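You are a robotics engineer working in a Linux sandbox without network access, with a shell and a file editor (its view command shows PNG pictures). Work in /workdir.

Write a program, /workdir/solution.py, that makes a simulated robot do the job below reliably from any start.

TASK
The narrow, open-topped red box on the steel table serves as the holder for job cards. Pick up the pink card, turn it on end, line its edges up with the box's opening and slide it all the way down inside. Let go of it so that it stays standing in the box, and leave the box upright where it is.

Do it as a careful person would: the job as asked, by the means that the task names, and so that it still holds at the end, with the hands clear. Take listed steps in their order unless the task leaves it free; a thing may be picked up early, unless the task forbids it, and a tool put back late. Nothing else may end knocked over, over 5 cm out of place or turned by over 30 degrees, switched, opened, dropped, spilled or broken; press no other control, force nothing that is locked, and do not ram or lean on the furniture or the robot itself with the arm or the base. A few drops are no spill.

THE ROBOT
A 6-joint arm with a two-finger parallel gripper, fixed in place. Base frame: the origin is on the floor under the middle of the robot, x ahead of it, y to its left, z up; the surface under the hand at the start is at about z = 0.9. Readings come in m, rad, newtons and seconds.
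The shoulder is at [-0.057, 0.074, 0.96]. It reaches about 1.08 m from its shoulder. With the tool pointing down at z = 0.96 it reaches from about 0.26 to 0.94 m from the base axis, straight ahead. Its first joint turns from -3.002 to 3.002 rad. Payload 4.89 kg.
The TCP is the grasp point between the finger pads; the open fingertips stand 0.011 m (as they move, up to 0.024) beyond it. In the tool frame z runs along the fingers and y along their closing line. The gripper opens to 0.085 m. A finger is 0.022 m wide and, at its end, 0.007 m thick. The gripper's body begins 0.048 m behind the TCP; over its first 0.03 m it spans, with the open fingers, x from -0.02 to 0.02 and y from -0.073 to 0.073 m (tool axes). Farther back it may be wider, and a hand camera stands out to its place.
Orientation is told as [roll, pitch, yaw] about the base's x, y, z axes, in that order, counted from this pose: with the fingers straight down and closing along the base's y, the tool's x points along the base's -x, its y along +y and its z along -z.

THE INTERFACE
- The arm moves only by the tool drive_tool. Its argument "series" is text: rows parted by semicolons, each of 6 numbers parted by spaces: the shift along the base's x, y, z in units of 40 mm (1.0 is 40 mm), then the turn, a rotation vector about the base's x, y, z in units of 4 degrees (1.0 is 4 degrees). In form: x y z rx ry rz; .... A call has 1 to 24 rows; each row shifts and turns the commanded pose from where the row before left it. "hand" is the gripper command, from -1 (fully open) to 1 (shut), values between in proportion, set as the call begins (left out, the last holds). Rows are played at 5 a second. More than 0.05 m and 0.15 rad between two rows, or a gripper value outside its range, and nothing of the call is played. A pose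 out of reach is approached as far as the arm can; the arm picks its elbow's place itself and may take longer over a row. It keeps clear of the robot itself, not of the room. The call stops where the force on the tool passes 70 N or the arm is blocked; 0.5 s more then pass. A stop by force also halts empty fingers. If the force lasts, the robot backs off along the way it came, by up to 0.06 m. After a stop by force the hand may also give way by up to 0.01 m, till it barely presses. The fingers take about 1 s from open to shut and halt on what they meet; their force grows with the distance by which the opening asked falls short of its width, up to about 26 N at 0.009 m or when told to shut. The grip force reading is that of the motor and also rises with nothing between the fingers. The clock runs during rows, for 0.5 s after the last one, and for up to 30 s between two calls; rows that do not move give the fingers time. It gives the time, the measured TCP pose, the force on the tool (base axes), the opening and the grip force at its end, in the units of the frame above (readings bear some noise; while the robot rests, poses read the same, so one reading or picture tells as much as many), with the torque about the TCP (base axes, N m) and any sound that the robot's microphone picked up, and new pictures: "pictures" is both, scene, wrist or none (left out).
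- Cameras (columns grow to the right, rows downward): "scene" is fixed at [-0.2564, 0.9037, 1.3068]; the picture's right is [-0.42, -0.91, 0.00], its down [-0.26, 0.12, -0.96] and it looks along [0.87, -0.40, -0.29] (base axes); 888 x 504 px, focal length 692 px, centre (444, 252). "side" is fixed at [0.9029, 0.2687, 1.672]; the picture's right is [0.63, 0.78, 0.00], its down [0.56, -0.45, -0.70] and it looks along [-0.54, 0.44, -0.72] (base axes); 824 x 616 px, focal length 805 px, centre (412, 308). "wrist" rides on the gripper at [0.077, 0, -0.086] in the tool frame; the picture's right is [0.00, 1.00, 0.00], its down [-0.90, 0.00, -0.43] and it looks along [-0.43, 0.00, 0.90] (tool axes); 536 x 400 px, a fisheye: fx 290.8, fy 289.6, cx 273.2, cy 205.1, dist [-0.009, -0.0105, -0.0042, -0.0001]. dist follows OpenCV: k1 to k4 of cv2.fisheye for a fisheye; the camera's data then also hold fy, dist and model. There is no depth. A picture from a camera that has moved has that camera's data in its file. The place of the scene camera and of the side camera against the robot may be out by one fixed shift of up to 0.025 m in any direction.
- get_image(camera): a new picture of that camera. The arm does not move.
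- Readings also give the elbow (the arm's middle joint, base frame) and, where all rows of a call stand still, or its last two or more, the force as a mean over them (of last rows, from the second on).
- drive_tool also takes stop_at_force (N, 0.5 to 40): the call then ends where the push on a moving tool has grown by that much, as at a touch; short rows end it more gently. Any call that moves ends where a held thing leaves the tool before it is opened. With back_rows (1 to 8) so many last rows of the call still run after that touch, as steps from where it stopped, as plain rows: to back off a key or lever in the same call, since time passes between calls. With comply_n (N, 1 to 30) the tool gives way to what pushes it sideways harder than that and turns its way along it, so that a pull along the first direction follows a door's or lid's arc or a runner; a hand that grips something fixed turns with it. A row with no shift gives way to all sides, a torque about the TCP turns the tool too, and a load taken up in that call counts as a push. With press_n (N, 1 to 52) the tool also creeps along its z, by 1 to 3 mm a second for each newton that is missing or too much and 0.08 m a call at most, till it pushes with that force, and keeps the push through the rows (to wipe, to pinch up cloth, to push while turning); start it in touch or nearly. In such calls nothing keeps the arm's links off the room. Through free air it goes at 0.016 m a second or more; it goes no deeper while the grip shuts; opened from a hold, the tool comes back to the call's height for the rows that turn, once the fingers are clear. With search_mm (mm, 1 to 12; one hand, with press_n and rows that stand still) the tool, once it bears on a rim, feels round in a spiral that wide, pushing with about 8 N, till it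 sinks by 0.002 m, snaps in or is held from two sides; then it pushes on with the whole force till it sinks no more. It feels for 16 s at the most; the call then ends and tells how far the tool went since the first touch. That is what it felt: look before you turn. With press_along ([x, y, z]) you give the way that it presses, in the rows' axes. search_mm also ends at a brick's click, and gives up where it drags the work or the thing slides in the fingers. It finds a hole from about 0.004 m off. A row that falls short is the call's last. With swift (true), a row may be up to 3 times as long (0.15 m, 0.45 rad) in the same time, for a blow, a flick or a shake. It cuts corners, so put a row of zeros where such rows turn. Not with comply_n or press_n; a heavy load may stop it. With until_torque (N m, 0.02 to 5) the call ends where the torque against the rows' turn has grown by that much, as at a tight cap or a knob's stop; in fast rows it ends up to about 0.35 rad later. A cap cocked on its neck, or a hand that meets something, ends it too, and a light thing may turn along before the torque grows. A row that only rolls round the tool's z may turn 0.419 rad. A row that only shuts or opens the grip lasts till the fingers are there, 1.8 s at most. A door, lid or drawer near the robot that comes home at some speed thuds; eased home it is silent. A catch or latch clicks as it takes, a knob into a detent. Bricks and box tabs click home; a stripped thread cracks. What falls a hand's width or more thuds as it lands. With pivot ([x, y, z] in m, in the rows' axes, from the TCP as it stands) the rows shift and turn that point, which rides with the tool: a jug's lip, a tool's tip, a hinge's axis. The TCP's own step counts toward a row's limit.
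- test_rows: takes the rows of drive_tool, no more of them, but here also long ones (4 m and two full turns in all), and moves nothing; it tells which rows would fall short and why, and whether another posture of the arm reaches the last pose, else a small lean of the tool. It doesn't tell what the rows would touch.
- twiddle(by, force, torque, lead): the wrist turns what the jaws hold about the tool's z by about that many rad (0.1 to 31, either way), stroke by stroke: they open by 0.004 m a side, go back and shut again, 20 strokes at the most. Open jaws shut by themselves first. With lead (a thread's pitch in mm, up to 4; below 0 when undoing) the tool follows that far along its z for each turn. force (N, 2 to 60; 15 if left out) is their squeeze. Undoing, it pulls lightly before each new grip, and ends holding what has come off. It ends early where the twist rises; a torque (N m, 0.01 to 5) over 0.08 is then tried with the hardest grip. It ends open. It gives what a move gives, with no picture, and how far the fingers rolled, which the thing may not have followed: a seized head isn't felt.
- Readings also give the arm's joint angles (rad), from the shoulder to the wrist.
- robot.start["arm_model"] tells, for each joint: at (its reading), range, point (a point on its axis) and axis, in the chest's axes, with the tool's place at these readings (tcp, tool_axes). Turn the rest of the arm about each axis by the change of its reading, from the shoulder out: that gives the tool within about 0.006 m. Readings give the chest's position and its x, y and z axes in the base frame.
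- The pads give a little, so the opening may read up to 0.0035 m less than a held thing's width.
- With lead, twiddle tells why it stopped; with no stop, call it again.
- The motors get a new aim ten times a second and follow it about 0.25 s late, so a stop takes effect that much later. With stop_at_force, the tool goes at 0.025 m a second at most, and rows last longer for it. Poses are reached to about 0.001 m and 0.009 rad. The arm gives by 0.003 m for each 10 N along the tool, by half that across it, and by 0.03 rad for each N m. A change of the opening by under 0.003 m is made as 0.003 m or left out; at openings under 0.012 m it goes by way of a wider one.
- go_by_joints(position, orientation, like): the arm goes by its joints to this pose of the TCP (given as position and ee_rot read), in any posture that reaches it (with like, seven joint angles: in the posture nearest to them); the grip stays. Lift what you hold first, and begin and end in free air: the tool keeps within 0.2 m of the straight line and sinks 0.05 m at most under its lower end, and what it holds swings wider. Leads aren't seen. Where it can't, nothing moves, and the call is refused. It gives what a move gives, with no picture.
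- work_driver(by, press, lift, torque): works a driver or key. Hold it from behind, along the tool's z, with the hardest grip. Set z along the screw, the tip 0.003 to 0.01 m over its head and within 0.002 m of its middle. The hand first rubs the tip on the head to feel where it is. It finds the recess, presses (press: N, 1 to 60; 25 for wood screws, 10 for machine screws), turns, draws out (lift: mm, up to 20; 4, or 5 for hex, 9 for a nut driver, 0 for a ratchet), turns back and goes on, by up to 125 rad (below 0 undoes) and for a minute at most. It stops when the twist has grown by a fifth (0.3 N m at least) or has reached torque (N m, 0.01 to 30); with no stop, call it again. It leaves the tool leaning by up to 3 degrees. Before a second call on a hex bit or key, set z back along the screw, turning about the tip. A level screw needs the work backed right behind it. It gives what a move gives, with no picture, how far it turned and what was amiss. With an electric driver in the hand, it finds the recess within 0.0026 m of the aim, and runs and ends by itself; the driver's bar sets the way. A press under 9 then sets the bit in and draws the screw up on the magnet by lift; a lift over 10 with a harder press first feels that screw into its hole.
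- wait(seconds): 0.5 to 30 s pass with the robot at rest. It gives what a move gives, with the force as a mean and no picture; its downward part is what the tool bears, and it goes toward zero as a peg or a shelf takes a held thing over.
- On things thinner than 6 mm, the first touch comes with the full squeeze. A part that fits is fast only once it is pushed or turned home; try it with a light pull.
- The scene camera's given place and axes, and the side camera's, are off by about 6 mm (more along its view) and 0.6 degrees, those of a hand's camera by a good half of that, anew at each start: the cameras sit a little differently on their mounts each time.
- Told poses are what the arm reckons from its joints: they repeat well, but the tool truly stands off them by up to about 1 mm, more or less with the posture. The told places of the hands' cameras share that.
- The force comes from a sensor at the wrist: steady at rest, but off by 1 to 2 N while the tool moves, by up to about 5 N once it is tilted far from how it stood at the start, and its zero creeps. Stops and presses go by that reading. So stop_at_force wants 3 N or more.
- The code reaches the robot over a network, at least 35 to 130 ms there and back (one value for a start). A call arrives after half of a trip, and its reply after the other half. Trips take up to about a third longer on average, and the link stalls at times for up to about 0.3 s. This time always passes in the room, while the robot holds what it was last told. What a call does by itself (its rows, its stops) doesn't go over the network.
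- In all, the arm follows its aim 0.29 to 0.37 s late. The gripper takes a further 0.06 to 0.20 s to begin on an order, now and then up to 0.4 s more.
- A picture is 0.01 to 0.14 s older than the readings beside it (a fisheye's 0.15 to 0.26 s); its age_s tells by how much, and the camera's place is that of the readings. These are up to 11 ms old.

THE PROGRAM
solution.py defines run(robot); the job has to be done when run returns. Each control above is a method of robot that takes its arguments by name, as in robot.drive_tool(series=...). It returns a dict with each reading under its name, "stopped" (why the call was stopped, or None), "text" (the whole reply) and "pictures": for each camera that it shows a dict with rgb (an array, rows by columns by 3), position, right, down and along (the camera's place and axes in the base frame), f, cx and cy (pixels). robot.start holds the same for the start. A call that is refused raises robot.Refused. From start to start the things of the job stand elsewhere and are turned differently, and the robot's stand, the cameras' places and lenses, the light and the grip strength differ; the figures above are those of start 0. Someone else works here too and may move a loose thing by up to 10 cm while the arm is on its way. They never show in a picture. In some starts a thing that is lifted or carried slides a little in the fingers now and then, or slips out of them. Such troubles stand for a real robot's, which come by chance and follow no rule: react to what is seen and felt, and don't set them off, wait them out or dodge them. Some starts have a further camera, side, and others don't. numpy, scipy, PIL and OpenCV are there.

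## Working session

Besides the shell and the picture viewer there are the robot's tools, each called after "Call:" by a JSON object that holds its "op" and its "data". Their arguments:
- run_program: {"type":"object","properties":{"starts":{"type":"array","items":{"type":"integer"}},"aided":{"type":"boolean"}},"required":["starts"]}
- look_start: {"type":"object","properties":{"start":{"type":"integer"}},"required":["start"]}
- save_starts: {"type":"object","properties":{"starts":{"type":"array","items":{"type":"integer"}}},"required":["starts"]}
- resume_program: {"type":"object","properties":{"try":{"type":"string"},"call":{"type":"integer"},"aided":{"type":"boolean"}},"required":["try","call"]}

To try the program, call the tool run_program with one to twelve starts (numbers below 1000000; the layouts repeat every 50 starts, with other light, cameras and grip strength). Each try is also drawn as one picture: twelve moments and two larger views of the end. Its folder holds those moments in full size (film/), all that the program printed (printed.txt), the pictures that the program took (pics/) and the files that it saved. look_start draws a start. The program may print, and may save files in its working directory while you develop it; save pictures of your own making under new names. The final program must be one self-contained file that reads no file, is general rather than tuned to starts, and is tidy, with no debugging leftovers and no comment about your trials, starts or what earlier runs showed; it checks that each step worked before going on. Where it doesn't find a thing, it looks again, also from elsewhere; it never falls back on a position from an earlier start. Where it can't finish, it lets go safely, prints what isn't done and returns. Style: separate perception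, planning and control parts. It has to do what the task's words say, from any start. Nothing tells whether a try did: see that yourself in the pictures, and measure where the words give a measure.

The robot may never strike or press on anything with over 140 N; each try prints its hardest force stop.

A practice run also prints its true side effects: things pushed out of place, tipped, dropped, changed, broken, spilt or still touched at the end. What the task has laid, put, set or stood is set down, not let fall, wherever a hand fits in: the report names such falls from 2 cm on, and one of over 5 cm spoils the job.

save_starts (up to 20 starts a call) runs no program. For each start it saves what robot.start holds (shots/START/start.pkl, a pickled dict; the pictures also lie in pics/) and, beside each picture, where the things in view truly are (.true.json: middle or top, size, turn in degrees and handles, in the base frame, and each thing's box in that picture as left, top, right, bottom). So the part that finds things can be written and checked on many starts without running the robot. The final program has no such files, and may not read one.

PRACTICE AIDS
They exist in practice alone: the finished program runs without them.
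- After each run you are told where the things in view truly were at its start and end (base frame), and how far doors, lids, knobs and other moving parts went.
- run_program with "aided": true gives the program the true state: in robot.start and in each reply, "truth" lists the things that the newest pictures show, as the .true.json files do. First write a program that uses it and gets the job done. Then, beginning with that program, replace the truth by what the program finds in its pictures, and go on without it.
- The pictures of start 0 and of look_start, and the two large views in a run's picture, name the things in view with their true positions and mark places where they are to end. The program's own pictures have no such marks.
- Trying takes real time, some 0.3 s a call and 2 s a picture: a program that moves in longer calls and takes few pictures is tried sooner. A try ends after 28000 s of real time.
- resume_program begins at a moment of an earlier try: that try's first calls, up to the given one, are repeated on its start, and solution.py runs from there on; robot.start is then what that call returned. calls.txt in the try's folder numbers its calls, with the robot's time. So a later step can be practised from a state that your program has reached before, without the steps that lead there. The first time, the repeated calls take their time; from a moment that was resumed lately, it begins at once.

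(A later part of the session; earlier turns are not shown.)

```bash
cd /workdir && cat src/c_planning.py
```

```text
# ======================================================================================
# Planning
# ======================================================================================

SLIDE_OPENING = 0.048
APPROACH_OPENING = 0.018    # narrow, so that a finger can't pass under the table's top
RELEASE_OPENING = 0.045
PRESS_OFFSET = 0.02         # the fingertips press this far in from the card's middle
MIDDLE_INSIDE = 0.016       # the overhanging card's middle stays this far on the table
GRIP_DEPTH = 0.0125         # the TCP lies this far from the card's end
GRIP_LIFT = 0.0015          # the jaws meet this far above the lying card's middle
HOVER = 0.06                # the fingertips wait this far over the card
TRAVEL_MARGIN = 0.035
LOW_THINGS = 0.03           # the arm's links keep this much more above the table


class Arm:
    """Kinematics of the six joints, with the elbow up and the wrist unflipped."""

    def __init__(self, start):
        model = start["arm_model"]
        moving = [k for k, axis in enumerate(model["axis"]) if np.any(axis)]
        point, axis = np.array(model["point"])[moving], np.array(model["axis"])[moving]
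        self.moving = moving
        self.limits = np.array(model["range"])[moving]
        self.base = np.array(start["chest position"]) + point[0]
        self.upper = np.linalg.norm(np.cross(point[2] - point[1], axis[1]))
        self.fore = np.linalg.norm(np.cross(point[3] - point[2], axis[1]))
        self.upper_aside, self.fore_aside, self.wrist_aside = (point[[1, 2, 4]] - point[0]) @ axis[1]
        self.wrist = (point[4] - point[5]) @ axis[4]
        self.hand = (np.array(model["tcp"]) - point[4]) @ axis[5]

    def forward(self, joints):
        """For rows of joint angles: TCP places, tool axes, and links as (from, to, radius)."""
        q = np.atleast_2d(joints).T[..., None]
        ahead = np.cos(q[0]) * [1, 0, 0] + np.sin(q[0]) * [0, 1, 0]
        left = np.cross(UP, ahead)
        elbow = self.base + self.upper * (np.sin(q[1]) * ahead + np.cos(q[1]) * UP)
        cuff = elbow + self.fore * (np.sin(q[1] + q[2]) * ahead + np.cos(q[1] + q[2]) * UP)
        pitch = q[1] + q[2] - q[3]
        link = np.cos(pitch) * ahead - np.sin(pitch) * UP
        knee = cuff + self.wrist_aside * left
        z = np.cos(q[4]) * left + np.sin(q[4]) * np.cross(left, link)
        x = -np.cos(q[5]) * link - np.sin(q[5]) * np.cross(z, link)
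        base = np.broadcast_to(self.base, ahead.shape)
        links = [(base - 0.2 * UP, base + 0.02 * UP, 0.08),
                 (base, base + (self.upper_aside + 0.02) * left, 0.065),
                 (base + self.upper_aside * left, elbow + self.upper_aside * left, 0.06),
                 (elbow + self.fore_aside * left, cuff + self.fore_aside * left, 0.045),
                 (cuff - 0.02 * left, cuff + 0.03 * left, 0.045),
                 (knee - 0.03 * link, knee + self.wrist * link, 0.05)]
        return knee + self.wrist * link + self.hand * z, np.stack([x, np.cross(z, x), z], -1), links

    def pose(self, joints):
        places, axes, _ = self.forward(joints)
        return Pose(places[0], axes[0])

    def solve(self, pose):
        """Joint angles for a pose, away from the joints' ends and the singularities, or None."""
        x, _, z = pose.R.T
        wrist = pose.p - self.hand * z - self.base
        radius = np.hypot(*wrist[:2])
        if radius < 2 * self.wrist_aside:
            return None
        q0 = np.arctan2(wrist[1], wrist[0]) - np.arcsin(self.wrist_aside / radius)
        ahead, left, _ = turn(UP, q0).T
        q4 = np.arccos(np.clip(z @ left, -1, 1))
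        pitch = np.arctan2(-z @ ahead, -z[2])
        link = np.cos(pitch) * ahead - np.sin(pitch) * UP
        q5 = np.arctan2(np.cross(x, link) @ z, -link @ x)
        cuff = wrist - self.wrist * link
        out, up = cuff @ ahead, cuff[2]
        bend = (out ** 2 + up ** 2 - self.upper ** 2 - self.fore ** 2) / (2 * self.upper * self.fore)
        q2 = np.arccos(np.clip(bend, -1, 1))
        q1 = np.arctan2(out, up) - np.arctan2(self.fore * np.sin(q2), self.upper + self.fore * bend)
        q3 = wrap(q1 + q2 - pitch - self.limits[3].mean()) + self.limits[3].mean()
        joints = np.array([q0, q1, q2, q3, q4, q5])
        inside = (np.abs(joints - self.limits.mean(1)) < np.ptp(self.limits, axis=1) / 2 - 0.08).all()
        off_mast = q1 > (-0.23 if q0 > 0.3 else -0.5)
        return joints if inside and off_mast and q2 > 0.22 and 0.3 < q4 < 2.8 else None

    def solve_path(self, poses):
        """Joint angles for poses that the arm can follow without a jump, or None."""
        path = []
        for pose in poses:
            joints = self.solve(pose)
            if joints is None or (path and np.abs(joints - path[-1]).max() > 2.0):
                return None
            path.append(joints)


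def hand_spheres(opening):
    """The hand, its camera and the last link as rows of (x, y, z, radius) in the tool frame."""
    tip = fingertip_reach(opening)
    finger = [(x, opening / 2 + 0.004, tip - 0.005, 0.005) for x in (-0.007, 0.007)]
    finger += [(0, opening / 2 + 0.006, tip - 0.02, 0.012),
               (0, opening / 2 + 0.012, tip - 0.045, 0.02),
               (0, 0.03 + 0.3 * opening, -0.052, 0.02)]
    body = [(0, 0, -0.085, 0.04), (0, 0, -0.12, 0.042), (0, 0, -0.16, 0.045), (0, 0, -0.2, 0.045),
            (0, 0, -0.26, 0.05), (0.085, 0, -0.1, 0.024), (0.055, 0, -0.115, 0.015)]
    return np.vstack([finger, np.array(finger) * [1, -1, 1, 1], body])


def block_distance(points, pose, half):
    outside = np.abs(pose.to_local(points)) - half
    return np.linalg.norm(np.maximum(outside, 0), axis=-1) + np.minimum(outside.max(-1), 0)


def segment_distance(points, start, end):
    """Distances from points (n, k, 3) to the segments (n, 3)."""
    span, offset = (end - start)[:, None], points - start[:, None]
    share = np.clip((offset * span).sum(-1) / (span ** 2).sum(-1), 0, 1)
    return np.linalg.norm(offset - share[..., None] * span, axis=-1)


class Space(NamedTuple):
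    """The arm among the known things. 'grip' is the held card's pose in the tool frame, 'card'
    that of the free card; what is None isn't there or isn't known yet."""
    arm: Arm
    opening: float
    edge: Pose = None
    box: Pose = None
    card: Pose = None
    grip: Pose = None

    def depth(self, points):
        """How far in over the table the points lie; without an edge, from the robot's front."""
        return (self.edge or Pose.flat(0.15, 0.0, 0.0)).to_local(points)[..., 0]

    def free_depth(self):
        """The table is taken as free of tall things only a little farther in than the job's own."""
        return max([0.5] + [self.depth(thing.p) + 0.11 for thing in (self.box, self.card) if thing])

    def table_distance(self, points):
        above = points[..., 2] - TABLE_Z
        if self.edge is None:
            return above
        outside = -self.depth(points)
        corner = np.hypot(np.maximum(above, 0), np.maximum(outside, 0))
        return corner + np.minimum(np.maximum(above, outside), 0)

    def clearance(self, joints, table=True):
        """For rows of joint angles, the room to the things around; -1 if the arm meets itself."""
        places, axes, links = self.arm.forward(joints)
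        spheres = hand_spheres(self.opening)
        if self.grip is not None:
            face = lattice(np.linspace(-1, 1, 5), [-1, 0, 1], [0]) * CARD_HALF
            spheres = np.vstack([spheres, np.column_stack([self.grip.to_base(face),
                                                           np.full(len(face), 0.003)])])
        points = np.einsum("nij,kj->nki", axes, spheres[:, :3]) + places[:, None]
        radii = spheres[:, 3]
        own = np.min([(segment_distance(points, start, end) - radii).min(1) - radius
                      for start, end, radius in links[:-1]], 0)
        stand = block_distance(points, Pose(self.arm.base - 0.6 * UP, np.eye(3)), [0.2, 0.2, 0.45])
        for start, end, radius in links[3:]:
            shares = np.linspace(0, 1, 5)[:, None]
            points = np.hstack([points, start[:, None] + shares * (end - start)[:, None]])
            radii = np.append(radii, np.full(5, radius))
        room = self.table_distance(points) if table else np.ones(points.shape[:2])
        room[:, len(spheres):] -= LOW_THINGS
        room = np.minimum(room, self.free_depth() + TRAVEL_MARGIN - self.depth(points))
        if self.box is not None:
            room = np.minimum(room, block_distance(points, self.box.shifted(BOX_HALF[2] * UP), BOX_HALF))
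        if self.card is not None:
            room = np.minimum(room, block_distance(points, self.card, CARD_HALF))
        joints = np.atleast_2d(joints)
        folded = np.interp(joints[:, 3], [-0.2, 0.0, 0.15, 0.3, 0.45, 0.6], [1.7, 1.9, 2.2, 2.35, 2.5, 2.62])
        free = (own > 0.018) & (stand.min(1) > 0.05) & (joints[:, 4] < folded)
        return np.where(free, (room - radii).min(1), -1.0)

    def follow(self, poses, margin, table=True):
        """Joint angles for the poses if all are in reach and clear by the margin, else None."""
        path = self.arm.solve_path(poses)
        return path if path is not None and self.clearance(path, table).min() >= margin else None


def joint_distance(a, b):
    return np.linalg.norm((a - b) * [1.5, 1.5, 1.2, 1.0, 1.0, 0.5], axis=-1)


def subdivide(waypoints, step=0.1):
    pieces = [np.linspace(a, b, int(np.abs(b - a).sum() / step) + 2)[1:]
              for a, b in zip(waypoints, waypoints[1:])]
    return np.vstack(pieces)


def exposure(space, joints):
    """For rows of joint angles, a cost for holding the card high, or near or off the table's edge."""
    if space.grip is None:
        return np.zeros(len(np.atleast_2d(joints)))
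    places, axes, _ = space.arm.forward(joints)
    middles = places + axes @ space.grip.p
    return 30 * np.maximum(0.13 - space.depth(middles), 0) + 8 * (middles[:, 2] - TABLE_Z)


def arcs(space, start, goal):
    """Joint paths on which the hand turns as it would on the direct one, while the held card's
    middle follows a curve in over the table."""
    arm, grip = space.arm, space.grip
    first, last = ((arm.pose(joints) @ grip).p for joints in (start, goal))
    s = np.linspace(0, 1, 31)[:, None]
    for delay in (0.0, 0.25):
        _, axes, _ = arm.forward(start + ramp(s, delay, 1.0) * (goal - start))
        for depth, height in itertools.product((0.05, 0.16, 0.26), (0.1, 0.16, 0.22, 0.3)):
            knots = np.array([0.9 * first + 0.1 * last, 0.3 * first + 0.7 * last])
            knots += np.maximum(depth - space.depth(knots), 0)[:, None] * space.edge.R[:, 0]
            knots[:, 2] = TABLE_Z + height
            middles = ((1 - s) ** 3 * first + 3 * s * (1 - s) * ((1 - s) * knots[0] + s * knots[1])
                       + s ** 3 * last)
            path = arm.solve_path([Pose(p - R @ grip.p, R) for p, R in zip(middles[1:-1], axes[1:-1])])
            if path is not None and np.abs(np.diff([start, *path, goal], axis=0)).max() < 0.6:
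                yield [start, *path, goal]


def plan_routes(space, start, goal):
    """Clear joint paths from start to goal, the best first."""
    arm = space.arm
    inward = np.zeros(3) if space.edge is None else space.edge.R[:, 0]
    shifts = [height * UP + depth * inward for height in (0.05, 0.1, 0.18) for depth in (0.0, 0.08)]

    def near(joints):
        raised = (arm.solve(arm.pose(joints).shifted(shift)) for shift in shifts)
        return [joints] + [q for q in raised if q is not None and np.abs(q - joints).max() < 1.0]

    firsts, lasts = near(start), near(goal)
    direct = [[start, a, b, goal] for a in firsts for b in lasts]
    if space.grip is not None:
        direct += arcs(space, start, goal)
    noise = np.random.default_rng(0).normal(size=(150, 6)) * [0.3, 0.3, 0.3, 0.5, 0.4, 0.3]
    middles = np.clip((start + goal) / 2 + noise,
                      [-2.5, 0.0, 0.4, 0.0, 0.5, -2.9], [2.5, 1.2, 2.4, 3.2, 2.6, 2.9])
    detours = [[start, a, middle, b, goal] for middle, a, b in
               zip(middles, itertools.cycle(firsts), itertools.cycle(lasts[::-1]))]
    for candidates in (direct, detours):
        rated = []
        for waypoints in candidates:
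            path = subdivide(waypoints)
            room = space.clearance(path)
            places, _, _ = arm.forward(path)
            needed = np.minimum.reduce([
                np.full(len(path), TRAVEL_MARGIN),
                room[0] - 0.003 + 0.2 * np.linalg.norm(places - places[0], axis=1),
                room[-1] - 0.003 + 0.2 * np.linalg.norm(places - places[-1], axis=1)])
            if (room >= needed).all() and room[5:].min(initial=0) >= 0:
                steps = joint_distance(path[1:], path[:-1])
                rated.append((steps @ (1 + exposure(space, path[1:])), path))
        yield from (path for _, path in sorted(rated, key=lambda entry: entry[0]))


def plan_look(space, mount, lines, target, distance, stops, facing=None, lift=0.0):
    """Joint angles that aim the wrist camera at the target along one of the sight lines, the first
    preferred, and lie close to the arm's stops before and after. The target shows an angle 'lift'
    above the picture's middle; the picture's top may be asked to face a direction."""
    options, to_tool = [], mount.inverse()
    rolls = [turn(UP, roll) @ turn([1, 0, 0], np.pi - lift) for roll in np.arange(24) * np.pi / 12]
    for rank, line in enumerate(lines):
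        lean = Rotation.align_vectors([line], [-UP])[0].as_matrix()
        for axes in lean @ rolls:
            joints = space.arm.solve(Pose(target - distance * line, axes) @ to_tool)
            if joints is not None:
                askew = 0.0 if facing is None else 1.0 + axes[:, 1] @ facing
                options.append((joint_distance(joints, np.array(stops)).sum() + strain(joints)
                                + 2 * rank / len(lines) + 8 * askew, *joints))
    if not options:
        return []
    costs, joints = np.array(options)[:, 0], np.array(options)[:, 1:]
    joints = joints[np.argsort(costs + exposure(space, joints))]
    return joints[space.clearance(joints) >= TRAVEL_MARGIN]


def sight_lines(*tilts):
    """Directions that lean from straight down by each of the tilts, all the way round."""
    return [turn(UP, azimuth) @ [np.sin(tilt), 0.0, -np.cos(tilt)] for tilt in tilts
            for azimuth in (np.arange(0, 2 * np.pi, np.pi / 6) if tilt else [0.0])]


def strain(joints):
    """A cost that grows as the elbow straightens or the wrist nears a singularity."""
    joints = np.atleast_2d(joints)
    return (4 * np.maximum(0.7 - joints[:, 2], 0)
            + 4 * np.maximum(np.abs(joints[:, 4] - np.pi / 2) - 0.9, 0)).max()


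def grip_for(slant, depth=GRIP_DEPTH):
    """The card's pose in the tool frame when its end is gripped with the fingers slanting across
    it. Its x points to the free end; with that end down, the hand's camera is on top."""
    along = np.array([-np.sin(slant), 0.0, np.cos(slant)])
    across = np.array([np.cos(slant), 0.0, np.sin(slant)])
    return Pose((CARD_HALF[0] - depth) * along + 0.008 * across,
                np.column_stack([along, across, np.cross(along, across)]))


class Insertion(NamedTuple):
    cost: float
    poses: list         # tool poses from over the opening down to the box's floor
    retreat: list
    card: Pose          # where the card is at the last of the poses
    joints: np.ndarray


# Ways into the box: the card's lean at the rim and at the floor, and how far its lower end then
# stands from the middle towards the wall that it leans to. More lean gives more reach.
LEANS = [(0.12, 0.12, 0.009), (0.28, 0.21, 0.005), (0.45, 0.28, 0.001), (0.55, 0.36, -0.005)]


def plan_insertions(space, box, grip):
    """For each end of the box that the hand can come from, the way in that leaves the card most
    upright and the arm most at ease."""
    options = []
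    for side, (rank, (first, last, aside)), shift, skew in itertools.product(
            (1, -1), enumerate(LEANS), (0.0, 0.012, -0.012), (0.0, 0.15, -0.15)):
        aside -= CARD_HALF[1] * abs(skew)
        stages = [(first, 0.0, RIM_HEIGHT + 0.03), (first, 0.0, RIM_HEIGHT),
                  ((first + 3 * last) / 4, aside / 2, RIM_HEIGHT / 2), (last, aside, FLOOR_HEIGHT)]
        options.append((1.2 * rank + 60 * abs(shift) + 20 * abs(skew), skew, side, shift, stages))
    options.sort(key=lambda option: option[0])
    holding = space._replace(box=box, card=None, grip=None, opening=0.0)
    opened = holding._replace(opening=RELEASE_OPENING)
    best, to_tool = {}, grip.inverse()
    for (cost, skew, side, shift, stages), end in itertools.product(options, (0, np.pi)):
        if end in best and cost >= best[end].cost:
            continue
        cards = [card_in_box(box, end + skew, side, lean, (shift, aside), height)
                 for lean, aside, height in stages]
        poses = [card @ to_tool for card in cards]
        joints = holding.follow(poses, 0.003)
        back = poses[-1].shifted(-0.05 * poses[-1].R[:, 2])
        retreat = [back, back.shifted(0.04 * UP - 0.03 * unit((back.p - space.arm.base) * [1, 1, 0]))]
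        if joints is None or opened.follow([poses[-1], *retreat], 0.0) is None:
            continue
        wrist = poses[-1].p - space.arm.hand * poses[-1].R[:, 2]
        cost += strain(joints) + 5 * max(space.depth(wrist) - space.depth(box.p), 0.0)
        if end not in best or cost < best[end].cost:
            best[end] = Insertion(cost, poses, retreat, cards[-1], joints)
    return list(best.values())


def insertion_cost(insertion, start):
    return insertion.cost + 0.6 * joint_distance(start, insertion.joints[0])


class Pick(NamedTuple):
    cost: float
    card: Pose          # lying over the edge, its x pointing in over the table
    slant: float
    side: int


def gripped_pose(card, side, grip):
    """The tool pose that holds the lying card with this grip, coming from one side or the other."""
    face = Pose(card.p + GRIP_LIFT * UP, card.R @ np.diag([1.0, side, side]))
    return face @ grip.inverse()


def edge_waypoints(edge, tool):
    """From a gripping pose at the edge: the pose before it, the one above that, and the lift."""
    before = tool.shifted(-0.035 * tool.R[:, 2] - 0.025 * edge.R[:, 0])
    return before, before.shifted(0.07 * UP), tool.shifted(0.075 * UP)


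def grasp_joints(space, card, side, grip):
    """The joint path that takes the overhanging card in this way; None if it can't be done."""
    tool = gripped_pose(card, side, grip)
    before, above, lifted = edge_waypoints(space.edge, tool)
    joints = space._replace(opening=APPROACH_OPENING, card=None, grip=None).follow(
        [above, before, tool, lifted], 0.006)
    if joints is None or space._replace(card=None, grip=grip).clearance(joints, False).min() < 0.015:
        return None
    return joints


def plan_picks(space, card):
    """Places at the edge and grips that suit both the taking and the box, the best first."""
    edge, here = space.edge, space.edge.to_local(card.p)[1]
    picks = []
    for slant in np.radians([30, 42, 52, 62, 70]):
        grip = grip_for(slant)
        insertions = plan_insertions(space, space.box, grip)
        for side, skew, shift in itertools.product(
                (1, -1), np.radians([0, -12, 12, 22]), np.arange(-0.6, 0.601, 0.04)):
            if not (insertions and 0.6 < slant + skew < 1.36):
                continue
            target = edge @ Pose.flat(MIDDLE_INSIDE, here + shift, side * skew, CARD_HALF[2])
            leeway = [target @ Pose.flat(0.0, 0.012 * k, 0.05 * k) for k in (0, -1, 1)]
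            paths = list(itertools.takewhile(
                lambda path: path is not None, (grasp_joints(space, pose, side, grip) for pose in leeway)))
            if len(paths) == len(leeway):
                cost = (min(insertion_cost(insertion, paths[0][-1]) for insertion in insertions)
                        + strain(paths[0]) + 2 * abs(shift) + 2 * abs(skew) + abs(slant - 0.85))
                picks.append(Pick(cost, target, slant, side))
    return sorted(picks, key=lambda pick: pick.cost)


class Slide(NamedTuple):
    cost: float
    hold: Pose          # the pressing tool in the card's frame
    cards: list         # the poses that the card is taken through


def pressing_pose(offset, yaw, tilt=0.0):
    """The tool, in the card's frame, with its fingertips on the card's face."""
    axes = turn(UP, yaw) @ turn([0, 1, 0], tilt) @ TOOL_DOWN
    tips = np.array([offset, 0.0, CARD_HALF[2] + 0.011 * abs(np.sin(tilt))])
    return Pose(tips - fingertip_reach(SLIDE_OPENING) * axes[:, 2], axes)


def sweep(poses, shift=0.02, angle=0.25):
    """The poses with more put in between, at most a shift and an angle apart."""
    dense = [poses[0]]
    for a, b in zip(poses, poses[1:]):
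        count = int(max(np.linalg.norm(b.p - a.p) / shift, np.linalg.norm(a.turn_to(b)) / angle)) + 1
        dense += [a.towards(b, k / count) for k in range(1, count + 1)]
    return dense


def rate_way(space, table, cards):
    """A cost for sliding the card through these poses; infinite if it would meet the box."""
    stops = np.column_stack([[card.p[:2] for card in cards], np.unwrap([card.yaw for card in cards])])
    lengths = np.linalg.norm(np.diff(stops, axis=0) * [1, 1, 0.08], axis=1)
    steps = np.vstack([np.linspace(a, b, int(length / 0.015) + 2)
                       for a, b, length in zip(stops, stops[1:], lengths)])
    face = lattice(np.linspace(-1, 1, 9), np.linspace(-1, 1, 6), [0]) * (CARD_HALF + 0.008)
    points = np.einsum("nij,kj->nki", Rotation.from_rotvec(np.outer(steps[:, 2], UP)).as_matrix(), face)
    points += np.column_stack([steps[:, :2], np.full(len(steps), TABLE_Z)])[:, None]
    room = block_distance(points * [1, 1, 0], space.box.shifted(-TABLE_Z * UP), BOX_HALF + [0, 0, 1]).min(1)
    if room.min() < min(0.012, room[0] - 0.002):
        return np.inf
    clutter = (table.clutter_at(points) * (space.depth(points) > 0.03)).mean(1)
    return 3 * lengths.sum() + 3 * clutter.sum()


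def can_drag(space, cards, hold):
    """Whether the arm can keep this hold through the poses, with its fingertips over the table."""
    tools = [pose @ hold for pose in sweep(cards, 0.03)]
    tips = lattice([-0.011, 0.011], [-0.031, 0.031], [fingertip_reach(SLIDE_OPENING)])
    if min(space.depth(tool.to_base(tips)).min() for tool in tools) < 0.003:
        return False
    bare = space._replace(opening=SLIDE_OPENING, grip=None)
    ends = [pose.shifted(HOVER * UP) for pose in (tools[0], tools[-1])]
    path = bare.arm.solve_path([ends[0], *tools, ends[1]])
    return path is not None and bare._replace(card=None).clearance(path, False).min() >= 0.008


def plan_slide(space, table, card, target):
    """A way to slide the card to the target, clear of the box and round other things, or None."""
    edge = space.edge
    holds = [pressing_pose(PRESS_OFFSET, quarter * np.pi / 2) for quarter in (0, 2, 1, 3)]
    holds = [hold for hold in holds if can_drag(space, [target], hold)]
    depth, along, _ = edge.to_local(card.p)
    goal_along, ways = edge.to_local(target.p)[1], []
    for start in (card, card @ Pose.flat(0, 0, np.pi)):
        usable = [hold for hold in holds if can_drag(space, [start], hold)]
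        if not usable:
            continue
        if depth < 0.05 and start.R[:, 0] @ target.R[:, 0] > 0.95 and abs(goal_along - along) < 0.05:
            ways.append((0.0, [start, target], usable))
        for lane, aside, early in itertools.product(
                (0.06, 0.1, 0.16, 0.24), (0.0, 0.07, -0.07, 0.14, -0.14), (False, True)):
            stops = [(max(depth, lane), along + aside, start),
                     (lane, along + aside, target if early else start), (lane, goal_along, target)]
            cards = [Pose(edge.to_base([d, s, CARD_HALF[2]]), like.R) for d, s, like in stops]
            ways.append((2 * lane + 0.1 * early, [start, *cards, target], usable))
    rated = [(cost + rate_way(space, table, cards), cards, usable) for cost, cards, usable in ways]
    for cost, cards, usable in sorted(rated, key=lambda entry: entry[0])[:25]:
        for hold in usable if np.isfinite(cost) else []:
            if can_drag(space, cards, hold):
                return Slide(cost, hold, cards)
    return None


def plan_fetch(space, table, card):
    """A short straight slide, with the hand leaning if need be, that brings an awkwardly lying card
    nearer to the middle of the arm's reach; or None."""
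    goal = space.arm.base + 0.62 * unit((card.p - space.arm.base) * [1, 1, 0])
    goal = goal + max(0.15 - space.depth(goal), 0.0) * space.edge.R[:, 0]
    ways = []
    for length, bearing in itertools.product((0.07, 0.15), np.arange(16) * np.pi / 8):
        cards = [card, card.shifted(length * turn(UP, bearing)[:, 0])]
        if space.depth(cards[1].p) > 0.07:
            ways.append((rate_way(space, table, cards) + 10 * np.linalg.norm((goal - cards[1].p)[:2]), cards))
    holds = [pressing_pose(0.0, yaw, tilt) for tilt in (0.0, 0.3, -0.3, 0.55, -0.55, 0.75, -0.75)
             for yaw in np.arange(12) * np.pi / 6]
    holds = [hold for hold in holds if can_drag(space, [card], hold)]
    for cost, cards in sorted(ways, key=lambda entry: entry[0])[:12]:
        for hold in holds if np.isfinite(cost) else []:
            if can_drag(space, cards, hold):
                return Slide(cost, hold, cards)
    return None


def plan_approach(space, table, card):
    """The pick and the slide to it that cost least together; without one, a fetch and no pick."""
    options = []
    for pick in plan_picks(space, card)[:40]:
        if len(options) == 10 or options and pick.cost > options[0][0].cost + 1.5:
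            break
        slide = plan_slide(space, table, card, pick.card)
        if slide:
            options.append((pick, slide))
    if options:
        return min(options, key=lambda option: option[0].cost + option[1].cost)
    return None, plan_fetch(space, table, card)


def shows_card(view, arm, joints, grip):
    """How squarely a fixed camera sees the held card's face: 0 if it is hidden or out of view."""
    places, axes, links = arm.forward(joints)
    tool = Pose(places[0], axes[0])
    card = tool @ grip
    corners = card.to_base(lattice([-1, 1], [-1, 1], [0]) * (CARD_HALF + 0.035))
    pixels, in_field = view.project(corners)
    if not (in_field.all() and (pixels > 0).all() and (pixels < view.rgb.shape[1::-1]).all()):
        return 0.0
    sight = np.linspace(card.p, view.pose.p, 40)[None]
    for start, end, radius in links:
        if segment_distance(sight, start, end).min() < radius + 0.05:
            return 0.0
    return abs(card.R[:, 2] @ unit(view.pose.p - card.p))


def plan_showing(space, view, start, goal):
    """Joint angles, on the way from start to goal, that show the held card to a fixed camera."""
    first, last = (space.arm.pose(joints) @ space.grip for joints in (start, goal))
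    inward, options = space.edge.R[:, 0], []
    for share, depth, height, yaw in itertools.product(
            (0.2, 0.5, 0.8), (-0.08, 0.0, 0.08, 0.16), (0.12, 0.19), np.arange(0, 2 * np.pi, np.pi / 8)):
        place = first.p + share * (last.p - first.p) + depth * inward
        across = turn(UP, yaw)[:, 0]
        card = Pose(np.array([*place[:2], TABLE_Z + height]),
                    np.column_stack([-UP, across, np.cross(across, UP)]))
        joints = space.arm.solve(card @ space.grip.inverse())
        if joints is None or space.edge.to_local(card.p)[0] < 0.1:
            continue
        facing = shows_card(view, space.arm, joints, space.grip)
        if facing > 0.6:
            options.append((joint_distance(joints, start) + joint_distance(joints, goal)
                            + strain(joints) - 2 * facing, joints))
    options = np.array([joints for _, joints in sorted(options, key=lambda entry: entry[0])])
    return options[space.clearance(options) >= TRAVEL_MARGIN] if len(options) else []
```

```bash
cd /workdir && cat src/d_control.py; cat dev/hooks.py
```

```text
# ======================================================================================
# Control
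# ======================================================================================

ATTEMPTS = 5
PRESS_FORCE = 15.0
TOUCH_FORCE = 4.0
STILL = np.zeros(6)


class Setback(Exception):
    """A step didn't work."""


class Mover:
    """Plays paths on the robot and keeps its latest readings."""

    def __init__(self, robot):
        self.robot = robot
        self.arm = Arm(robot.start)
        self.opening = FULL_OPENING
        self._note(robot.start)

    def _note(self, reply):
        axes = Rotation.from_euler("xyz", reply["ee_rot"]).as_matrix() @ TOOL_DOWN
        self.tool = Pose(np.array(reply["position"]), axes)
        self.joints = np.array(reply["joint angles"])[self.arm.moving]
        self.force = np.array(reply["ft_force"])
        self.width = reply["gripper_width"]
        return reply["stopped"]

    def _rows(self, poses, shift, angle):
        """Rows from where the tool stands through the poses, none longer than the given steps."""
        dense = sweep([self.tool, *poses], shift / 4, angle / 4)
        rows, last = [], dense[0]
        for pose, following in zip(dense[1:], [*dense[2:], None]):
            if (following is None or np.linalg.norm(following.p - last.p) > shift
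                    or np.linalg.norm(last.turn_to(following)) > angle):
                rows.append(np.append((pose.p - last.p) / 0.04, last.turn_to(pose) / np.radians(4)))
                last = pose
        return rows

    @staticmethod
    def _series(rows):
        return ";".join(" ".join(f"{value:.5f}" for value in row) for row in rows)

    def _play(self, rows, **options):
        """Play the rows; returns why the robot stopped early, or None."""
        for first in range(0, len(rows), 24):
            reply = self.robot.drive_tool(series=self._series(rows[first:first + 24]), **options)
            if self._note(reply):
                return reply["stopped"]
        return None

    def can_follow(self, poses):
        """Whether the robot itself finds the poses in reach."""
        rows = self._rows(poses, 0.04, 0.13)
        if len(rows) > 24:
            rows = self._rows(poses, 0.04 * len(rows) / 17, 0.13 * len(rows) / 17)[:24]
        return not self.robot.test_rows(series=self._series(rows)).get("would fall short")

    def move(self, *poses, shift=0.03, angle=0.1):
        """Go through the poses in free air."""
        stopped = self._play(self._rows(poses, shift, angle) + [STILL])
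        if stopped:
            raise Setback(f"a move was stopped ({stopped})")
        if (np.linalg.norm(poses[-1].p - self.tool.p) > 0.012
                or np.linalg.norm(self.tool.turn_to(poses[-1])) > 0.06):
            raise Setback("the arm fell short of a pose")

    def feel(self, *poses, shift=0.003):
        """Go slowly through the poses; True if something was touched on the way."""
        return bool(self._play(self._rows(poses, shift, 0.02), stop_at_force=TOUCH_FORCE))

    def press(self, *poses):
        """Push down, while going through the poses if there are any; False if stopped early."""
        rows = self._rows(poses, 0.008, 0.05) + [STILL] if poses else [STILL] * 6
        return not self._play(rows, press_n=PRESS_FORCE, press_along=[0, 0, -1])

    def lift_off(self):
        """End a press gently. The robot takes the card for a held thing and stops as it stays."""
        self._play(self._rows([self.tool.shifted(0.015 * UP)], 0.003, 0.1))
        self.move(self.tool.shifted(0.05 * UP))

    def set_opening(self, opening):
        self.opening = opening
        self._play([STILL] * 6, hand=1 - 2 * opening / FULL_OPENING)

    def rest(self):
        self._note(self.robot.wait(seconds=0.5))


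class Eyes:
    """The cameras, with what has been learnt of how they sit."""

    def __init__(self, robot, mover):
        self.robot, self.mover = robot, mover
        pictures = robot.start["pictures"]
        self.shifts = {name: np.zeros(3) for name in pictures if name != "wrist"}
        self.wrist_error = np.zeros(3)
        self.mount = mover.tool.inverse() @ View(pictures["wrist"]).pose

    def _picture(self, name):
        return self.robot.get_image(camera=name)["pictures"][name]

    def wrist(self):
        self.mover.rest()
        shift = self.mover.tool.R @ self.mount.R @ self.wrist_error
        return View(self._picture("wrist"), shift, self.mover.tool, self.mover.width)

    def fixed(self):
        return [View(self._picture(name), shift) for name, shift in self.shifts.items()]


class Job:
    """The steps of the job. Each checks its outcome and raises Setback if it didn't work."""

    def __init__(self, robot):
        self.mover = Mover(robot)
        self.eyes = Eyes(robot, self.mover)
        self.card = self.box = self.edge = self.table = None
        self.edge_measured = False
        self.grip = None        # the held card in the tool frame
        self.pick = None        # where and how it is, or was, taken
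        self.way_out = []       # poses that lead from a tight place to free air

    @property
    def space(self):
        return Space(self.mover.arm, self.mover.opening, self.edge, self.box, self.card, self.grip)

    # ---- getting about ----

    def travel(self, goals):
        """Go to the first of the joint goals that a clear route leads to."""
        for goal in goals[:8]:
            for route in itertools.islice(plan_routes(self.space, self.mover.joints, goal), 3):
                poses = [self.mover.arm.pose(joints) for joints in route]
                if self.mover.can_follow(poses):
                    speed = 1.0 if self.grip is None else 0.7
                    return self.mover.move(*poses, shift=0.04 * speed, angle=0.13 * speed)
        raise Setback("no clear route was found")

    def travel_to(self, pose):
        goal = self.mover.arm.solve(pose)
        self.travel([] if goal is None else [goal])

    def look(self, target, distance, lines, next_stop=None, **options):
        stops = [self.mover.joints] if next_stop is None else [self.mover.joints, next_stop, next_stop]
        self.travel(plan_look(self.space, self.eyes.mount, lines, target, distance, stops, **options))
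        return self.eyes.wrist()

    def look_down(self, place, facing=None):
        return self.look(np.array([*place[:2], TABLE_Z]), 0.28, sight_lines(0.0, 0.25), facing=facing)

    def second_view(self, first, shift):
        """Step aside for a second view, and enter the pair in the table's map."""
        for step in (shift, shift * [1, -1, 1], 0.6 * shift):
            pose = self.mover.tool.shifted(step)
            if self.space.follow([pose], 0.02) is not None and self.mover.can_follow([pose]):
                self.mover.move(pose)
                views = [first, self.eyes.wrist()]
                self.table.add(views, self.card)
                return views
        raise Setback("there is no room for a second view")

    def leave(self):
        way_out, self.way_out = self.way_out, []
        if way_out:
            self.mover.move(*way_out, shift=0.012)

    # ---- finding things ----

    def spot_things(self):
        """Rough places of the card and the box, looking from elsewhere while one is missing."""
        card = None
        for bearing in (None, 0.7, 0.0, 1.2, -0.6):
            if bearing is None:
                views = [self.eyes.wrist()]
            else:
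                place = turn(UP, bearing) @ [0.62, 0.0, 0.0] + TABLE_Z * UP
                views = [self.look(place, 0.45, sight_lines(0.3, 0.5), lift=0.15)]
            views += self.eyes.fixed()[::-1]
            boxes = [box for view in views for box in spot_boxes(view)]
            if boxes and self.box is None:
                self.box = max(boxes, key=lambda box: box[1])[0]
            cards = (find_card(view, card_plane([0.5, 0.25]), 0.85) for view in views)
            card = card or next(filter(None, cards), None)
            if card and self.box:
                self.card = lying(card.pose)
                return
        raise Setback(f"the {'box' if card else 'card'} wasn't found")

    def measure_card(self, view, radius=0.16):
        found = find_card(view, card_plane(self.card.p), radius)
        if not found:
            raise Setback("the card isn't where it was")
        self.card = lying(found.pose)
        return found.pose

    def survey(self):
        """Measure the card from two sides, which also sets the wrist camera right, then map the
        table from there to its edge."""
        outward, sideways = np.array([-1.0, 0.0, 0.0]), np.array([0.0, 1.0, 0.0])
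        self.table = TableMap(self.card.p)
        view = self.look_down(self.card.p + 0.03 * outward + 0.03 * sideways, -outward)
        self.measure_card(view)
        _, view = self.second_view(view, 0.045 * outward - 0.06 * sideways)
        sightings = [(view, self.measure_card(view))]
        view = self.look_down(self.card.p - 0.07 * outward - 0.03 * sideways, outward)
        sightings.append((view, self.measure_card(view)))
        error = wrist_camera_error(sightings)
        if np.linalg.norm(error) > 0.015:
            raise Setback("the card was moved")
        self.eyes.wrist_error += error
        view = self.eyes.wrist()
        self.measure_card(view)
        for zigzag in (1, -1) * 4:
            _, view = self.second_view(view, 0.07 * outward + 0.055 * zigzag * sideways)
            edge = self.table.rough_edge()
            if edge and edge.to_local(view.pose.p)[0] < 0.13:
                self.edge, self.edge_measured = edge, False
                return
        raise Setback("the table's edge wasn't found")

    def edge_known_at(self, place):
        return self.edge_measured and abs(self.edge.to_local(place)[1]) < 0.2

    def measure_edge(self, near):
        along = self.edge.to_local(near)[1]
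        for aside in (0.03, 0.12, -0.08):
            view = self.look_down(self.edge.to_base([0.11, along + aside, 0.0]), -self.edge.R[:, 0])
            edge = fit_edge(self.second_view(view, self.edge.R @ [-0.055, -0.05, 0.0]), self.edge, self.card)
            if edge:
                self.edge, self.edge_measured = edge, True
                return
        self.edge = None
        raise Setback("the table's edge couldn't be measured")

    def measure_box(self, next_stop=None):
        lines = sight_lines(0.6, 0.8)
        for _ in range(3):
            view = self.look(self.box.p + 0.05 * UP, 0.31, lines, next_stop, lift=0.33)
            box = find_box(view, self.box.p, 0.135)
            if box:
                self.box = box
                return
            tried = unit(self.box.p - view.pose.p)
            lines = [line for line in lines if line @ tried < 0.85]
        self.box = None
        raise Setback("the box isn't where it was")

    # ---- sliding the card over the edge ----

    def look_at_card(self):
        place = self.card.p + 0.04 * self.edge.R[:, 0]
        self.measure_card(self.look_down(place, -self.edge.R[:, 0]))
        self.card = self.card.nearest_twin(self.edge)

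    def card_is_at(self, expected):
        """Measure the card under the fingers; False if it isn't close to the expected pose."""
        found = fit_card(self.eyes.wrist(), expected.shifted(CARD_HALF[2] * UP))
        self.card = lying(found.pose) if found else expected
        return bool(found) and apart(self.card, expected) < 0.012

    def slide(self, plan):
        """Drag the card with the fingertips, leg by leg, for as long as it is seen to follow."""
        mover = self.mover
        mover.set_opening(SLIDE_OPENING)
        self.travel_to((plan.cards[0] @ plan.hold).shifted(HOVER * UP))
        if not self.card_is_at(plan.cards[0]):
            return
        tool = self.card @ plan.hold
        self.way_out = [tool.shifted(HOVER * UP)]
        mover.move(tool.shifted(0.03 * UP))
        if not mover.feel(tool.shifted(-0.008 * UP)) or mover.tool.p[2] > tool.p[2] + 0.007:
            raise Setback("the card doesn't lie flat on the table")
        self.way_out = []
        follows = mover.press() and self.card_is_at(self.card)
        for goal in plan.cards[1:]:
            if follows and apart(self.card, goal) > 0.005:
                hold = self.card.inverse() @ mover.tool
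                follows = mover.press(*[pose @ hold for pose in sweep([self.card, goal])])
                follows &= self.card_is_at(mover.tool @ hold.inverse())
        mover.lift_off()

    def ready_to_take(self):
        return (self.edge.to_local(self.card.p)[0] < MIDDLE_INSIDE + 0.005 and grasp_joints(
            self.space, self.card, self.pick.side, grip_for(self.pick.slant)) is not None)

    def bring_to_edge(self):
        for _ in range(8):
            self.pick, slide = plan_approach(self.space, self.table, self.card)
            if slide is None:
                raise Setback("no way to the table's edge was found")
            if self.pick and not self.edge_known_at(self.pick.card.p):
                self.measure_edge(self.pick.card.p)
                continue
            self.slide(slide)
            self.look_at_card()
            if self.pick and self.ready_to_take():
                return
        raise Setback("the card didn't come to lie over the edge")

    # ---- taking it and standing it in the box ----

    def take(self):
        mover, grip = self.mover, grip_for(self.pick.slant)
        tool = gripped_pose(self.card, self.pick.side, grip)
        before, above, lifted = edge_waypoints(self.edge, tool)
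        mover.set_opening(APPROACH_OPENING)
        self.travel_to(above)
        mover.move(before, shift=0.015)
        self.way_out = [before, above]
        if mover.feel(tool):
            raise Setback("the fingers met something at the table's edge")
        mover.set_opening(0.0)
        if not 0.0007 < mover.width < 0.006:
            raise Setback("the fingers didn't close on the card")
        self.card, self.grip, self.way_out = None, grip, []
        mover.move(lifted, shift=0.02)

    def choose_insertion(self):
        plans = plan_insertions(self.space, self.box, self.grip)
        if not plans:
            raise Setback("the box is out of reach with this grip")
        return min(plans, key=lambda plan: insertion_cost(plan, self.mover.joints))

    def insert(self):
        mover = self.mover
        self.measure_box(self.choose_insertion().joints[0])
        plan = self.choose_insertion()
        self.travel_to(plan.poses[0])
        self.eyes.wrist()
        self.eyes.fixed()
        touched = mover.feel(*plan.poses[1:], plan.poses[-1].shifted(-0.012 * UP), shift=0.004)
        short = mover.tool.p[2] - plan.poses[-1].p[2]
        if not touched or short > 0.03:
            mover.move(mover.tool.shifted((plan.poses[0].p[2] - mover.tool.p[2]) * UP), shift=0.012)
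            raise Setback("the card didn't reach the box's floor")
        mover.set_opening(RELEASE_OPENING)
        self.grip, self.way_out = None, [pose.shifted(short * UP) for pose in plan.retreat]
        self.leave()
        return plan.card

    def card_stands(self, expected):
        """Look from beside the box whether the card stands in it."""
        self.card = expected
        across = self.box.R[:, 1] * np.sign(self.box.R[:, 1] @ (expected.p - self.box.p))
        lines = sorted(sight_lines(0.5, 0.7), key=lambda line: -(unit(line * [1, 1, 0]) @ across))
        view = self.look(self.box.p + 0.08 * UP, 0.32, lines, lift=0.2)
        box = find_box(view, self.box.p, 0.03, support=0.5)
        return box is not None and find_standing_card(view, box) is not None

    def attempt(self):
        self.spot_things()
        if self.edge is None:
            self.survey()
        else:
            self.look_at_card()
        self.measure_box()
        self.bring_to_edge()
        self.take()
        if not self.card_stands(self.insert()):
            raise Setback("the card isn't seen standing in the box")

    def recover(self):
        if self.grip is not None and self.mover.width > 0.0007:
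            raise Setback("the card is still held")
        self.grip = self.card = None
        self.mover.set_opening(APPROACH_OPENING if self.way_out else SLIDE_OPENING)
        self.leave()


def run(robot):
    job = Job(robot)
    for _ in range(ATTEMPTS):
        try:
            job.attempt()
            print("The card stands in the box.")
            return
        except Setback as setback:
            print(f"Setback: {setback}.")
            if "standing" in str(setback): return
            job.recover()


# ---- DEV HOOKS ----
import time as _time, pickle as _pickle, traceback as _tb
np.set_printoptions(precision=4, suppress=True, linewidth=200)
_T = {}
import builtins as _b
_F = [None]
def print(*a, **k):
    if _F[0] is None: _F[0] = open('dev.txt', 'w')
    _b.print(*a, **k, file=_F[0], flush=True)
    t = str(a[0]) if a else ''
    if t[:1] not in ' <>': _b.print(*a, **k)
_LOG = []
class _Proxy:
    def __init__(s, robot):
        s._r = robot; s.start = robot.start; s.Refused = robot.Refused; s._last = {}; s._t = 0; s._n = 0; s._state = {k: robot.start[k] for k in ('position', 'ee_rot', 'gripper_width', 'joint angles', 'time_s')}
        s._truth(robot.start)
    def _truth(s, r):
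        for t in r.get('truth') or []:
            if t['name'] in ('job card', 'tea box'):
                c = np.array(t.get('centre', t.get('top')))
                key = (*np.round(c[:2 if t['name'] == 'tea box' else 3], 4), round(t['yaw'], 1), t.get('tilt') or 0)
                _T[t['name']] = t
                if s._last.get(t['name']) != key:
                    s._last[t['name']] = key
                    print('      TRUE', t['name'], c, 'yaw', t['yaw'], 'tilt', t.get('tilt'), t.get('foot_top_z'), s._inhand(r, t, c))
    def _inhand(s, r, t, c):
        j = _JOB[0]
        if j is None or j.grip is None or t['name'] != 'job card' or 'position' not in r: return ''
        P = Pose(np.array(r['position']), Rotation.from_euler('xyz', r['ee_rot']).as_matrix() @ TOOL_DOWN) @ j.grip
        return 'INHAND %s ext %.3f' % (np.round(1000 * P.to_local(c), 1), 2 * np.abs(P.R[2]) @ CARD_HALF)
    def __getattr__(s, name):
        f = getattr(s._r, name)
        def g(**kw):
            r = f(**kw); s._n += 1
            if name == 'drive_tool':
                o = {k: round(v, 2) for k, v in kw.items() if k != 'series'}
                print('    #%d t%.1f rows%d' % (s._n, r['time_s'], kw['series'].count(';') + 1), o or '', r['position'], 'F', r['ft_force'], 'w', r['gripper_width'], r['gripper_force'], r['stopped'] or '', r.get('sound') or '')
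            elif name == 'test_rows' and r.get('would fall short'):
                print('    #%d test_rows:' % s._n, str(r['would fall short'])[:200])
            elif name == 'get_image':
                print('    #%d picture' % s._n, kw['camera'])
                _LOG.append(dict(n=s._n, cam=kw['camera'], state=s._state, truth=r.get('truth'), step=list(_STACK), pic=r['pictures'][kw['camera']],
                                 job={k: (None if getattr(_JOB[0], k, None) is None else tuple(getattr(_JOB[0], k))) for k in ('card', 'box', 'edge', 'grip')}, werr=np.array(_JOB[0].eyes.wrist_error)))
            if 'position' in r:
                s._state = {k: r[k] for k in ('position', 'ee_rot', 'gripper_width', 'joint angles', 'time_s')}
            s._truth(r)
            return r
        return g
_STACK = []; _JOB = [None]
def _err(P, name):
    t = _T.get(name)
    if P is None: return '-'
    if t is None: return '%s %.1f' % (P.p, np.degrees(P.yaw))
    c = np.array(t.get('centre', t.get('top')))
    return 'err %.1f %.1f mm %.1f deg' % (*(1000 * (P.p - c)[:2]), np.degrees(wrap(P.yaw - np.radians(t['yaw']), np.pi)))
def _wrap(name):
    f = getattr(Job, name)
    def g(self, *a, **k):
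        _JOB[0] = self; t0 = _time.process_time(); _STACK.append(name)
        if name not in _QUIET: print('>' * len(_STACK), name)
        try:
            return f(self, *a, **k)
        finally:
            if name not in _QUIET:
                e = self.edge
                print('<' * len(_STACK), name, 'cpu %.1f' % (_time.process_time() - t0), '| card', _err(self.card, 'job card'), '| box', _err(self.box, 'tea box'),
                      '| edge', '-' if e is None else '%.4f %.2f' % (e.p @ e.R[:, 0], np.degrees(e.yaw)),
                      '' if e is None or self.card is None else 'depth %.4f' % e.to_local(self.card.p)[0], '| werr', 1000 * self.eyes.wrist_error[:2])
            _STACK.pop()
    setattr(Job, name, g)
_QUIET = ('travel', 'travel_to', 'look', 'look_down', 'second_view', 'leave', 'measure_card', 'edge_known_at', 'ready_to_take', 'choose_insertion')
for _n, _f in list(vars(Job).items()):
    if callable(_f) and not _n.startswith('_') and not isinstance(_f, (staticmethod, property)):
        _wrap(_n)
def _show(name, fmt):
    f = globals()[name]
    def g(*a, **k):
        r = f(*a, **k)
        if r is not None:
            print('   ', name, fmt(r, a))
        return r
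    globals()[name] = g
0 and _show('plan_slide', lambda r, a: 'cost %.2f hold %.0f ' % (r.cost, np.degrees(r.hold.yaw)) + ' '.join('(%.3f %.3f %.0f)' % (*c.p[:2], np.degrees(c.yaw)) for c in r.cards))
0 and _show('plan_picks', lambda r, a: '%d ' % len(r) + ' '.join('(c%.2f y%.2f yaw%.0f sl%.0f s%d)' % (p.cost, p.card.p[1], np.degrees(p.card.yaw), np.degrees(p.slant), p.side) for p in r[:3]))
_show('plan_approach', lambda r, a: ('-' if r[0] is None else 'pick c%.2f y%.2f yaw%.0f sl%.0f s%d' % (r[0].cost, r[0].card.p[1], np.degrees(r[0].card.yaw), np.degrees(r[0].slant), r[0].side)) + (' none' if r[1] is None else ' slide cost %.2f hold %.0f ' % (r[1].cost, np.degrees(r[1].hold.yaw)) + ' '.join('(%.3f %.3f %.0f)' % (*c.p[:2], np.degrees(c.yaw)) for c in r[1].cards)))
_run = run
def run(robot):
    try:
        _run(_Proxy(robot))
    except Exception:
        print(_tb.format_exc())
    finally:
        c = _T.get('job card')
        if c: _b.print('END tilt', c.get('tilt'), c.get('foot_top_z'))
        for e in _LOG:
            ok, e['pic']['rgb'] = cv2.imencode('.png', np.ascontiguousarray(e['pic']['rgb']))
        _pickle.dump(dict(log=_LOG, start={k: v for k, v in robot.start.items()}), open('log.pkl', 'wb'))
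```

```bash
cd /workdir && cat dev/t_carry.py dev/ed.py dev/lg.py build.sh; ls dev runs | head -100
```

```text
import sys,time,pickle,os; sys.path.insert(0,'/workdir/dev')
from lg import *
DEP=[.2,.054,.181,.051,.245,.247,.33,.348,.053,.099,.255,.103,.178,.181,.071,.046,.123,.167,.124,.265,.288,.152,.227,.2,.03,.105,.145,.24,.085,.205]
class Bare:
    def clutter_at(s,p): return np.zeros(p.shape[:-1])
def layout(s):
    d=start(s); T=truth(s); c=T['job card']; b=T.get('tea box')
    card=Pose.flat(*c['centre'][:2],np.radians(c['yaw']),0.901)
    if b: box=Pose.flat(*b.get('top',b.get('centre'))[:2],np.radians(b['yaw']),0.9)
    else: box=max((x for k in ('scene','side') for x in spot_boxes(View(d['pictures'][k]))),key=lambda x:x[1])[0]
    yaw=np.radians(-42.3 if s==23 else 2.7); edge=Pose.flat(*(card.p-DEP[s]*turn(UP,yaw)[:,0])[:2],yaw,0.9)
    m=Mover(type('R',(),{'start':d})); mount=m.tool.inverse()@View(d['pictures']['wrist']).pose
    return m,mount,card,box,edge
def desc(sp,route):
    P=[sp.arm.pose(q) for q in route]; m=type('M',(),{'tool':P[0]}); n=len(Mover._rows(m,P[1:],0.028,0.091))
    mid=np.array([(p@sp.grip).p for p in P]); dep=sp.depth(mid)
    return 'rows %2d out %2.0f zmax %.2f dmin %.2f'%(n,n*(dep<0.08).mean(),mid[:,2].max()-0.9,dep.min())
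def sim(m,mount,card,box,edge):
    arm=m.arm; sp=Space(arm,0.048,edge,box,card); t0=time.process_time()
    p,sl=plan_approach(sp,Bare(),card); t1=time.process_time()
    if p is None: return 'no pick; fetch %s %.1fs'%(sl and (sl.cards[1].p[:2],np.degrees(np.arccos(-sl.hold.R[2,2])).round()),t1-t0)
    g=grip_for(p.slant); sp=Space(arm,0.0,edge,box,None,g); q=grasp_joints(sp,p.card,p.side,g)[-1]
    ins=min(plan_insertions(sp,box,g),key=lambda i:insertion_cost(i,q)); out='c%.1f y%.2f sl%.0f s%2d slide %.1f | ins c%.1f lean %.0f'%(p.cost,p.card.p[1],np.degrees(p.slant),p.side,sl.cost,ins.cost,np.degrees(np.arccos(-ins.card.R[2,0])))
    r=next(plan_routes(sp,q,ins.joints[0]),None); out+=' | direct '+(desc(sp,r) if r is not None else 'NONE')
    looks=plan_look(sp,mount,sight_lines(0.6,0.8),box.p+0.05*UP,0.31,[q,ins.joints[0],ins.joints[0]],lift=0.33)
    if len(looks)==0: return out+' no look'
    for a,b in ((q,looks[0]),(looks[0],ins.joints[0])):
        r=next(plan_routes(sp,a,b),None); out+=' | '+(desc(sp,r) if r is not None else 'NONE')
    return out+' %.1f %.1fs'%(t1-t0,time.process_time()-t1)
if __name__=='__main__':
  for s in eval(sys.argv[1]): print('%2d'%s,sim(*layout(s)),flush=True)
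def sub(p,old,new,count=1):
    s=open(p).read(); assert old in s,(p,old[:60]); open(p,'w').write(s.replace(old,new,count))
def between(p,a,b,new):
    s=open(p).read(); i=s.index(a); j=s.index(b,i) if b else len(s); open(p,'w').write(s[:i]+new+s[j:])
A,B,B2,C,D=['/workdir/src/'+f for f in ('a_geometry.py','b_perception.py','b2_perception.py','c_planning.py','d_control.py')]
H='/workdir/dev/hooks.py'
import sys,glob,pickle; sys.path.insert(0,'/workdir/dev')
from u import *
from lib import *
def tool_of(st): return Pose(np.array(st['position']),Rotation.from_euler('xyz',st['ee_rot']).as_matrix()@TOOL_DOWN)
def starts(run): return sorted(int(d.split('start')[-1]) for d in glob.glob('/workdir/runs/%03d_*'%int(run)))
def log(run,s='*'):
    d=glob.glob('/workdir/runs/%03d_start%s'%(int(run),s))[0]
    L=pickle.load(open((glob.glob(d+'/log.pkl')+glob.glob(d+'/*/log.pkl'))[0],'rb'))
    for e in L['log']:
        e['pic']['rgb']=cv2.imdecode(e['pic']['rgb'],1); e['tool']=tool_of(e['state'])
        e['job']={k:(None if v is None else Pose(*v)) for k,v in e['job'].items()}
        if e['cam']=='wrist':
            R=View(e['pic']).pose.R; e['view']=View(e['pic'],R@e['werr'],e['tool'],e['state']['gripper_width'])
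        else: e['view']=View(e['pic'])
        e['T']={}
        for t in e['truth'] or []: e['T'][t['name']]=t
    return L['log'],L['start']
def tpose(t,z): return Pose.flat(*t.get('centre',t.get('top'))[:2],np.radians(t['yaw']),z)
def draw(im,view,pts,col=(0,255,0),sc=1):
    px,ok=view.project(np.asarray(pts))
    for p,o in zip(px.reshape(-1,2),ok.reshape(-1)):
        if o and abs(p).max()<5000: cv2.circle(im,(int(round(p[0]*sc*16)),int(round(p[1]*sc*16))),12,col,-1,cv2.LINE_AA,4)
def rect(P,half,n=12):
    c=np.array([[-1,-1,0],[1,-1,0],[1,1,0],[-1,1,0],[-1,-1,0]])*[half[0],half[1],0]
    return P.to_base(np.vstack([np.linspace(a,b,n) for a,b in zip(c,c[1:])]))
#!/bin/bash
cd /workdir
python3 - "$1" <<'P'
import sys
parts=[open('src/'+f).read().strip('\n') for f in ('a_geometry.py','b_perception.py','b2_perception.py','c_planning.py','d_control.py')]
s='\n\n\n'.join(parts)+'\n'
open('dev/lib.py','w').write(s)
open('solution.py','w').write(s+(open('dev/hooks.py').read() if sys.argv[1]!='final' else ''))
P
python3 -c "import ast;ast.parse(open('/workdir/solution.py').read())"
dev:
base.py
ed.py
hooks.py
kin.py
lg.py
lib.py
show.py
t_carry.py
t_layout.py
t_picks.py
t_plan.py
t_start.py
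u.py

runs:
003_start5
004_start0
005_start0
006_start0
007_start0
008_start0
009_start0
010_start50
011_start50
012_start50
013_start50
014_start50
015_start51
015_start52
015_start53
015_start54
015_start55
015_start56
015_start57
015_start58
015_start60
015_start61
015_start62
015_start65
016_start51
016_start52
016_start55
016_start60
```

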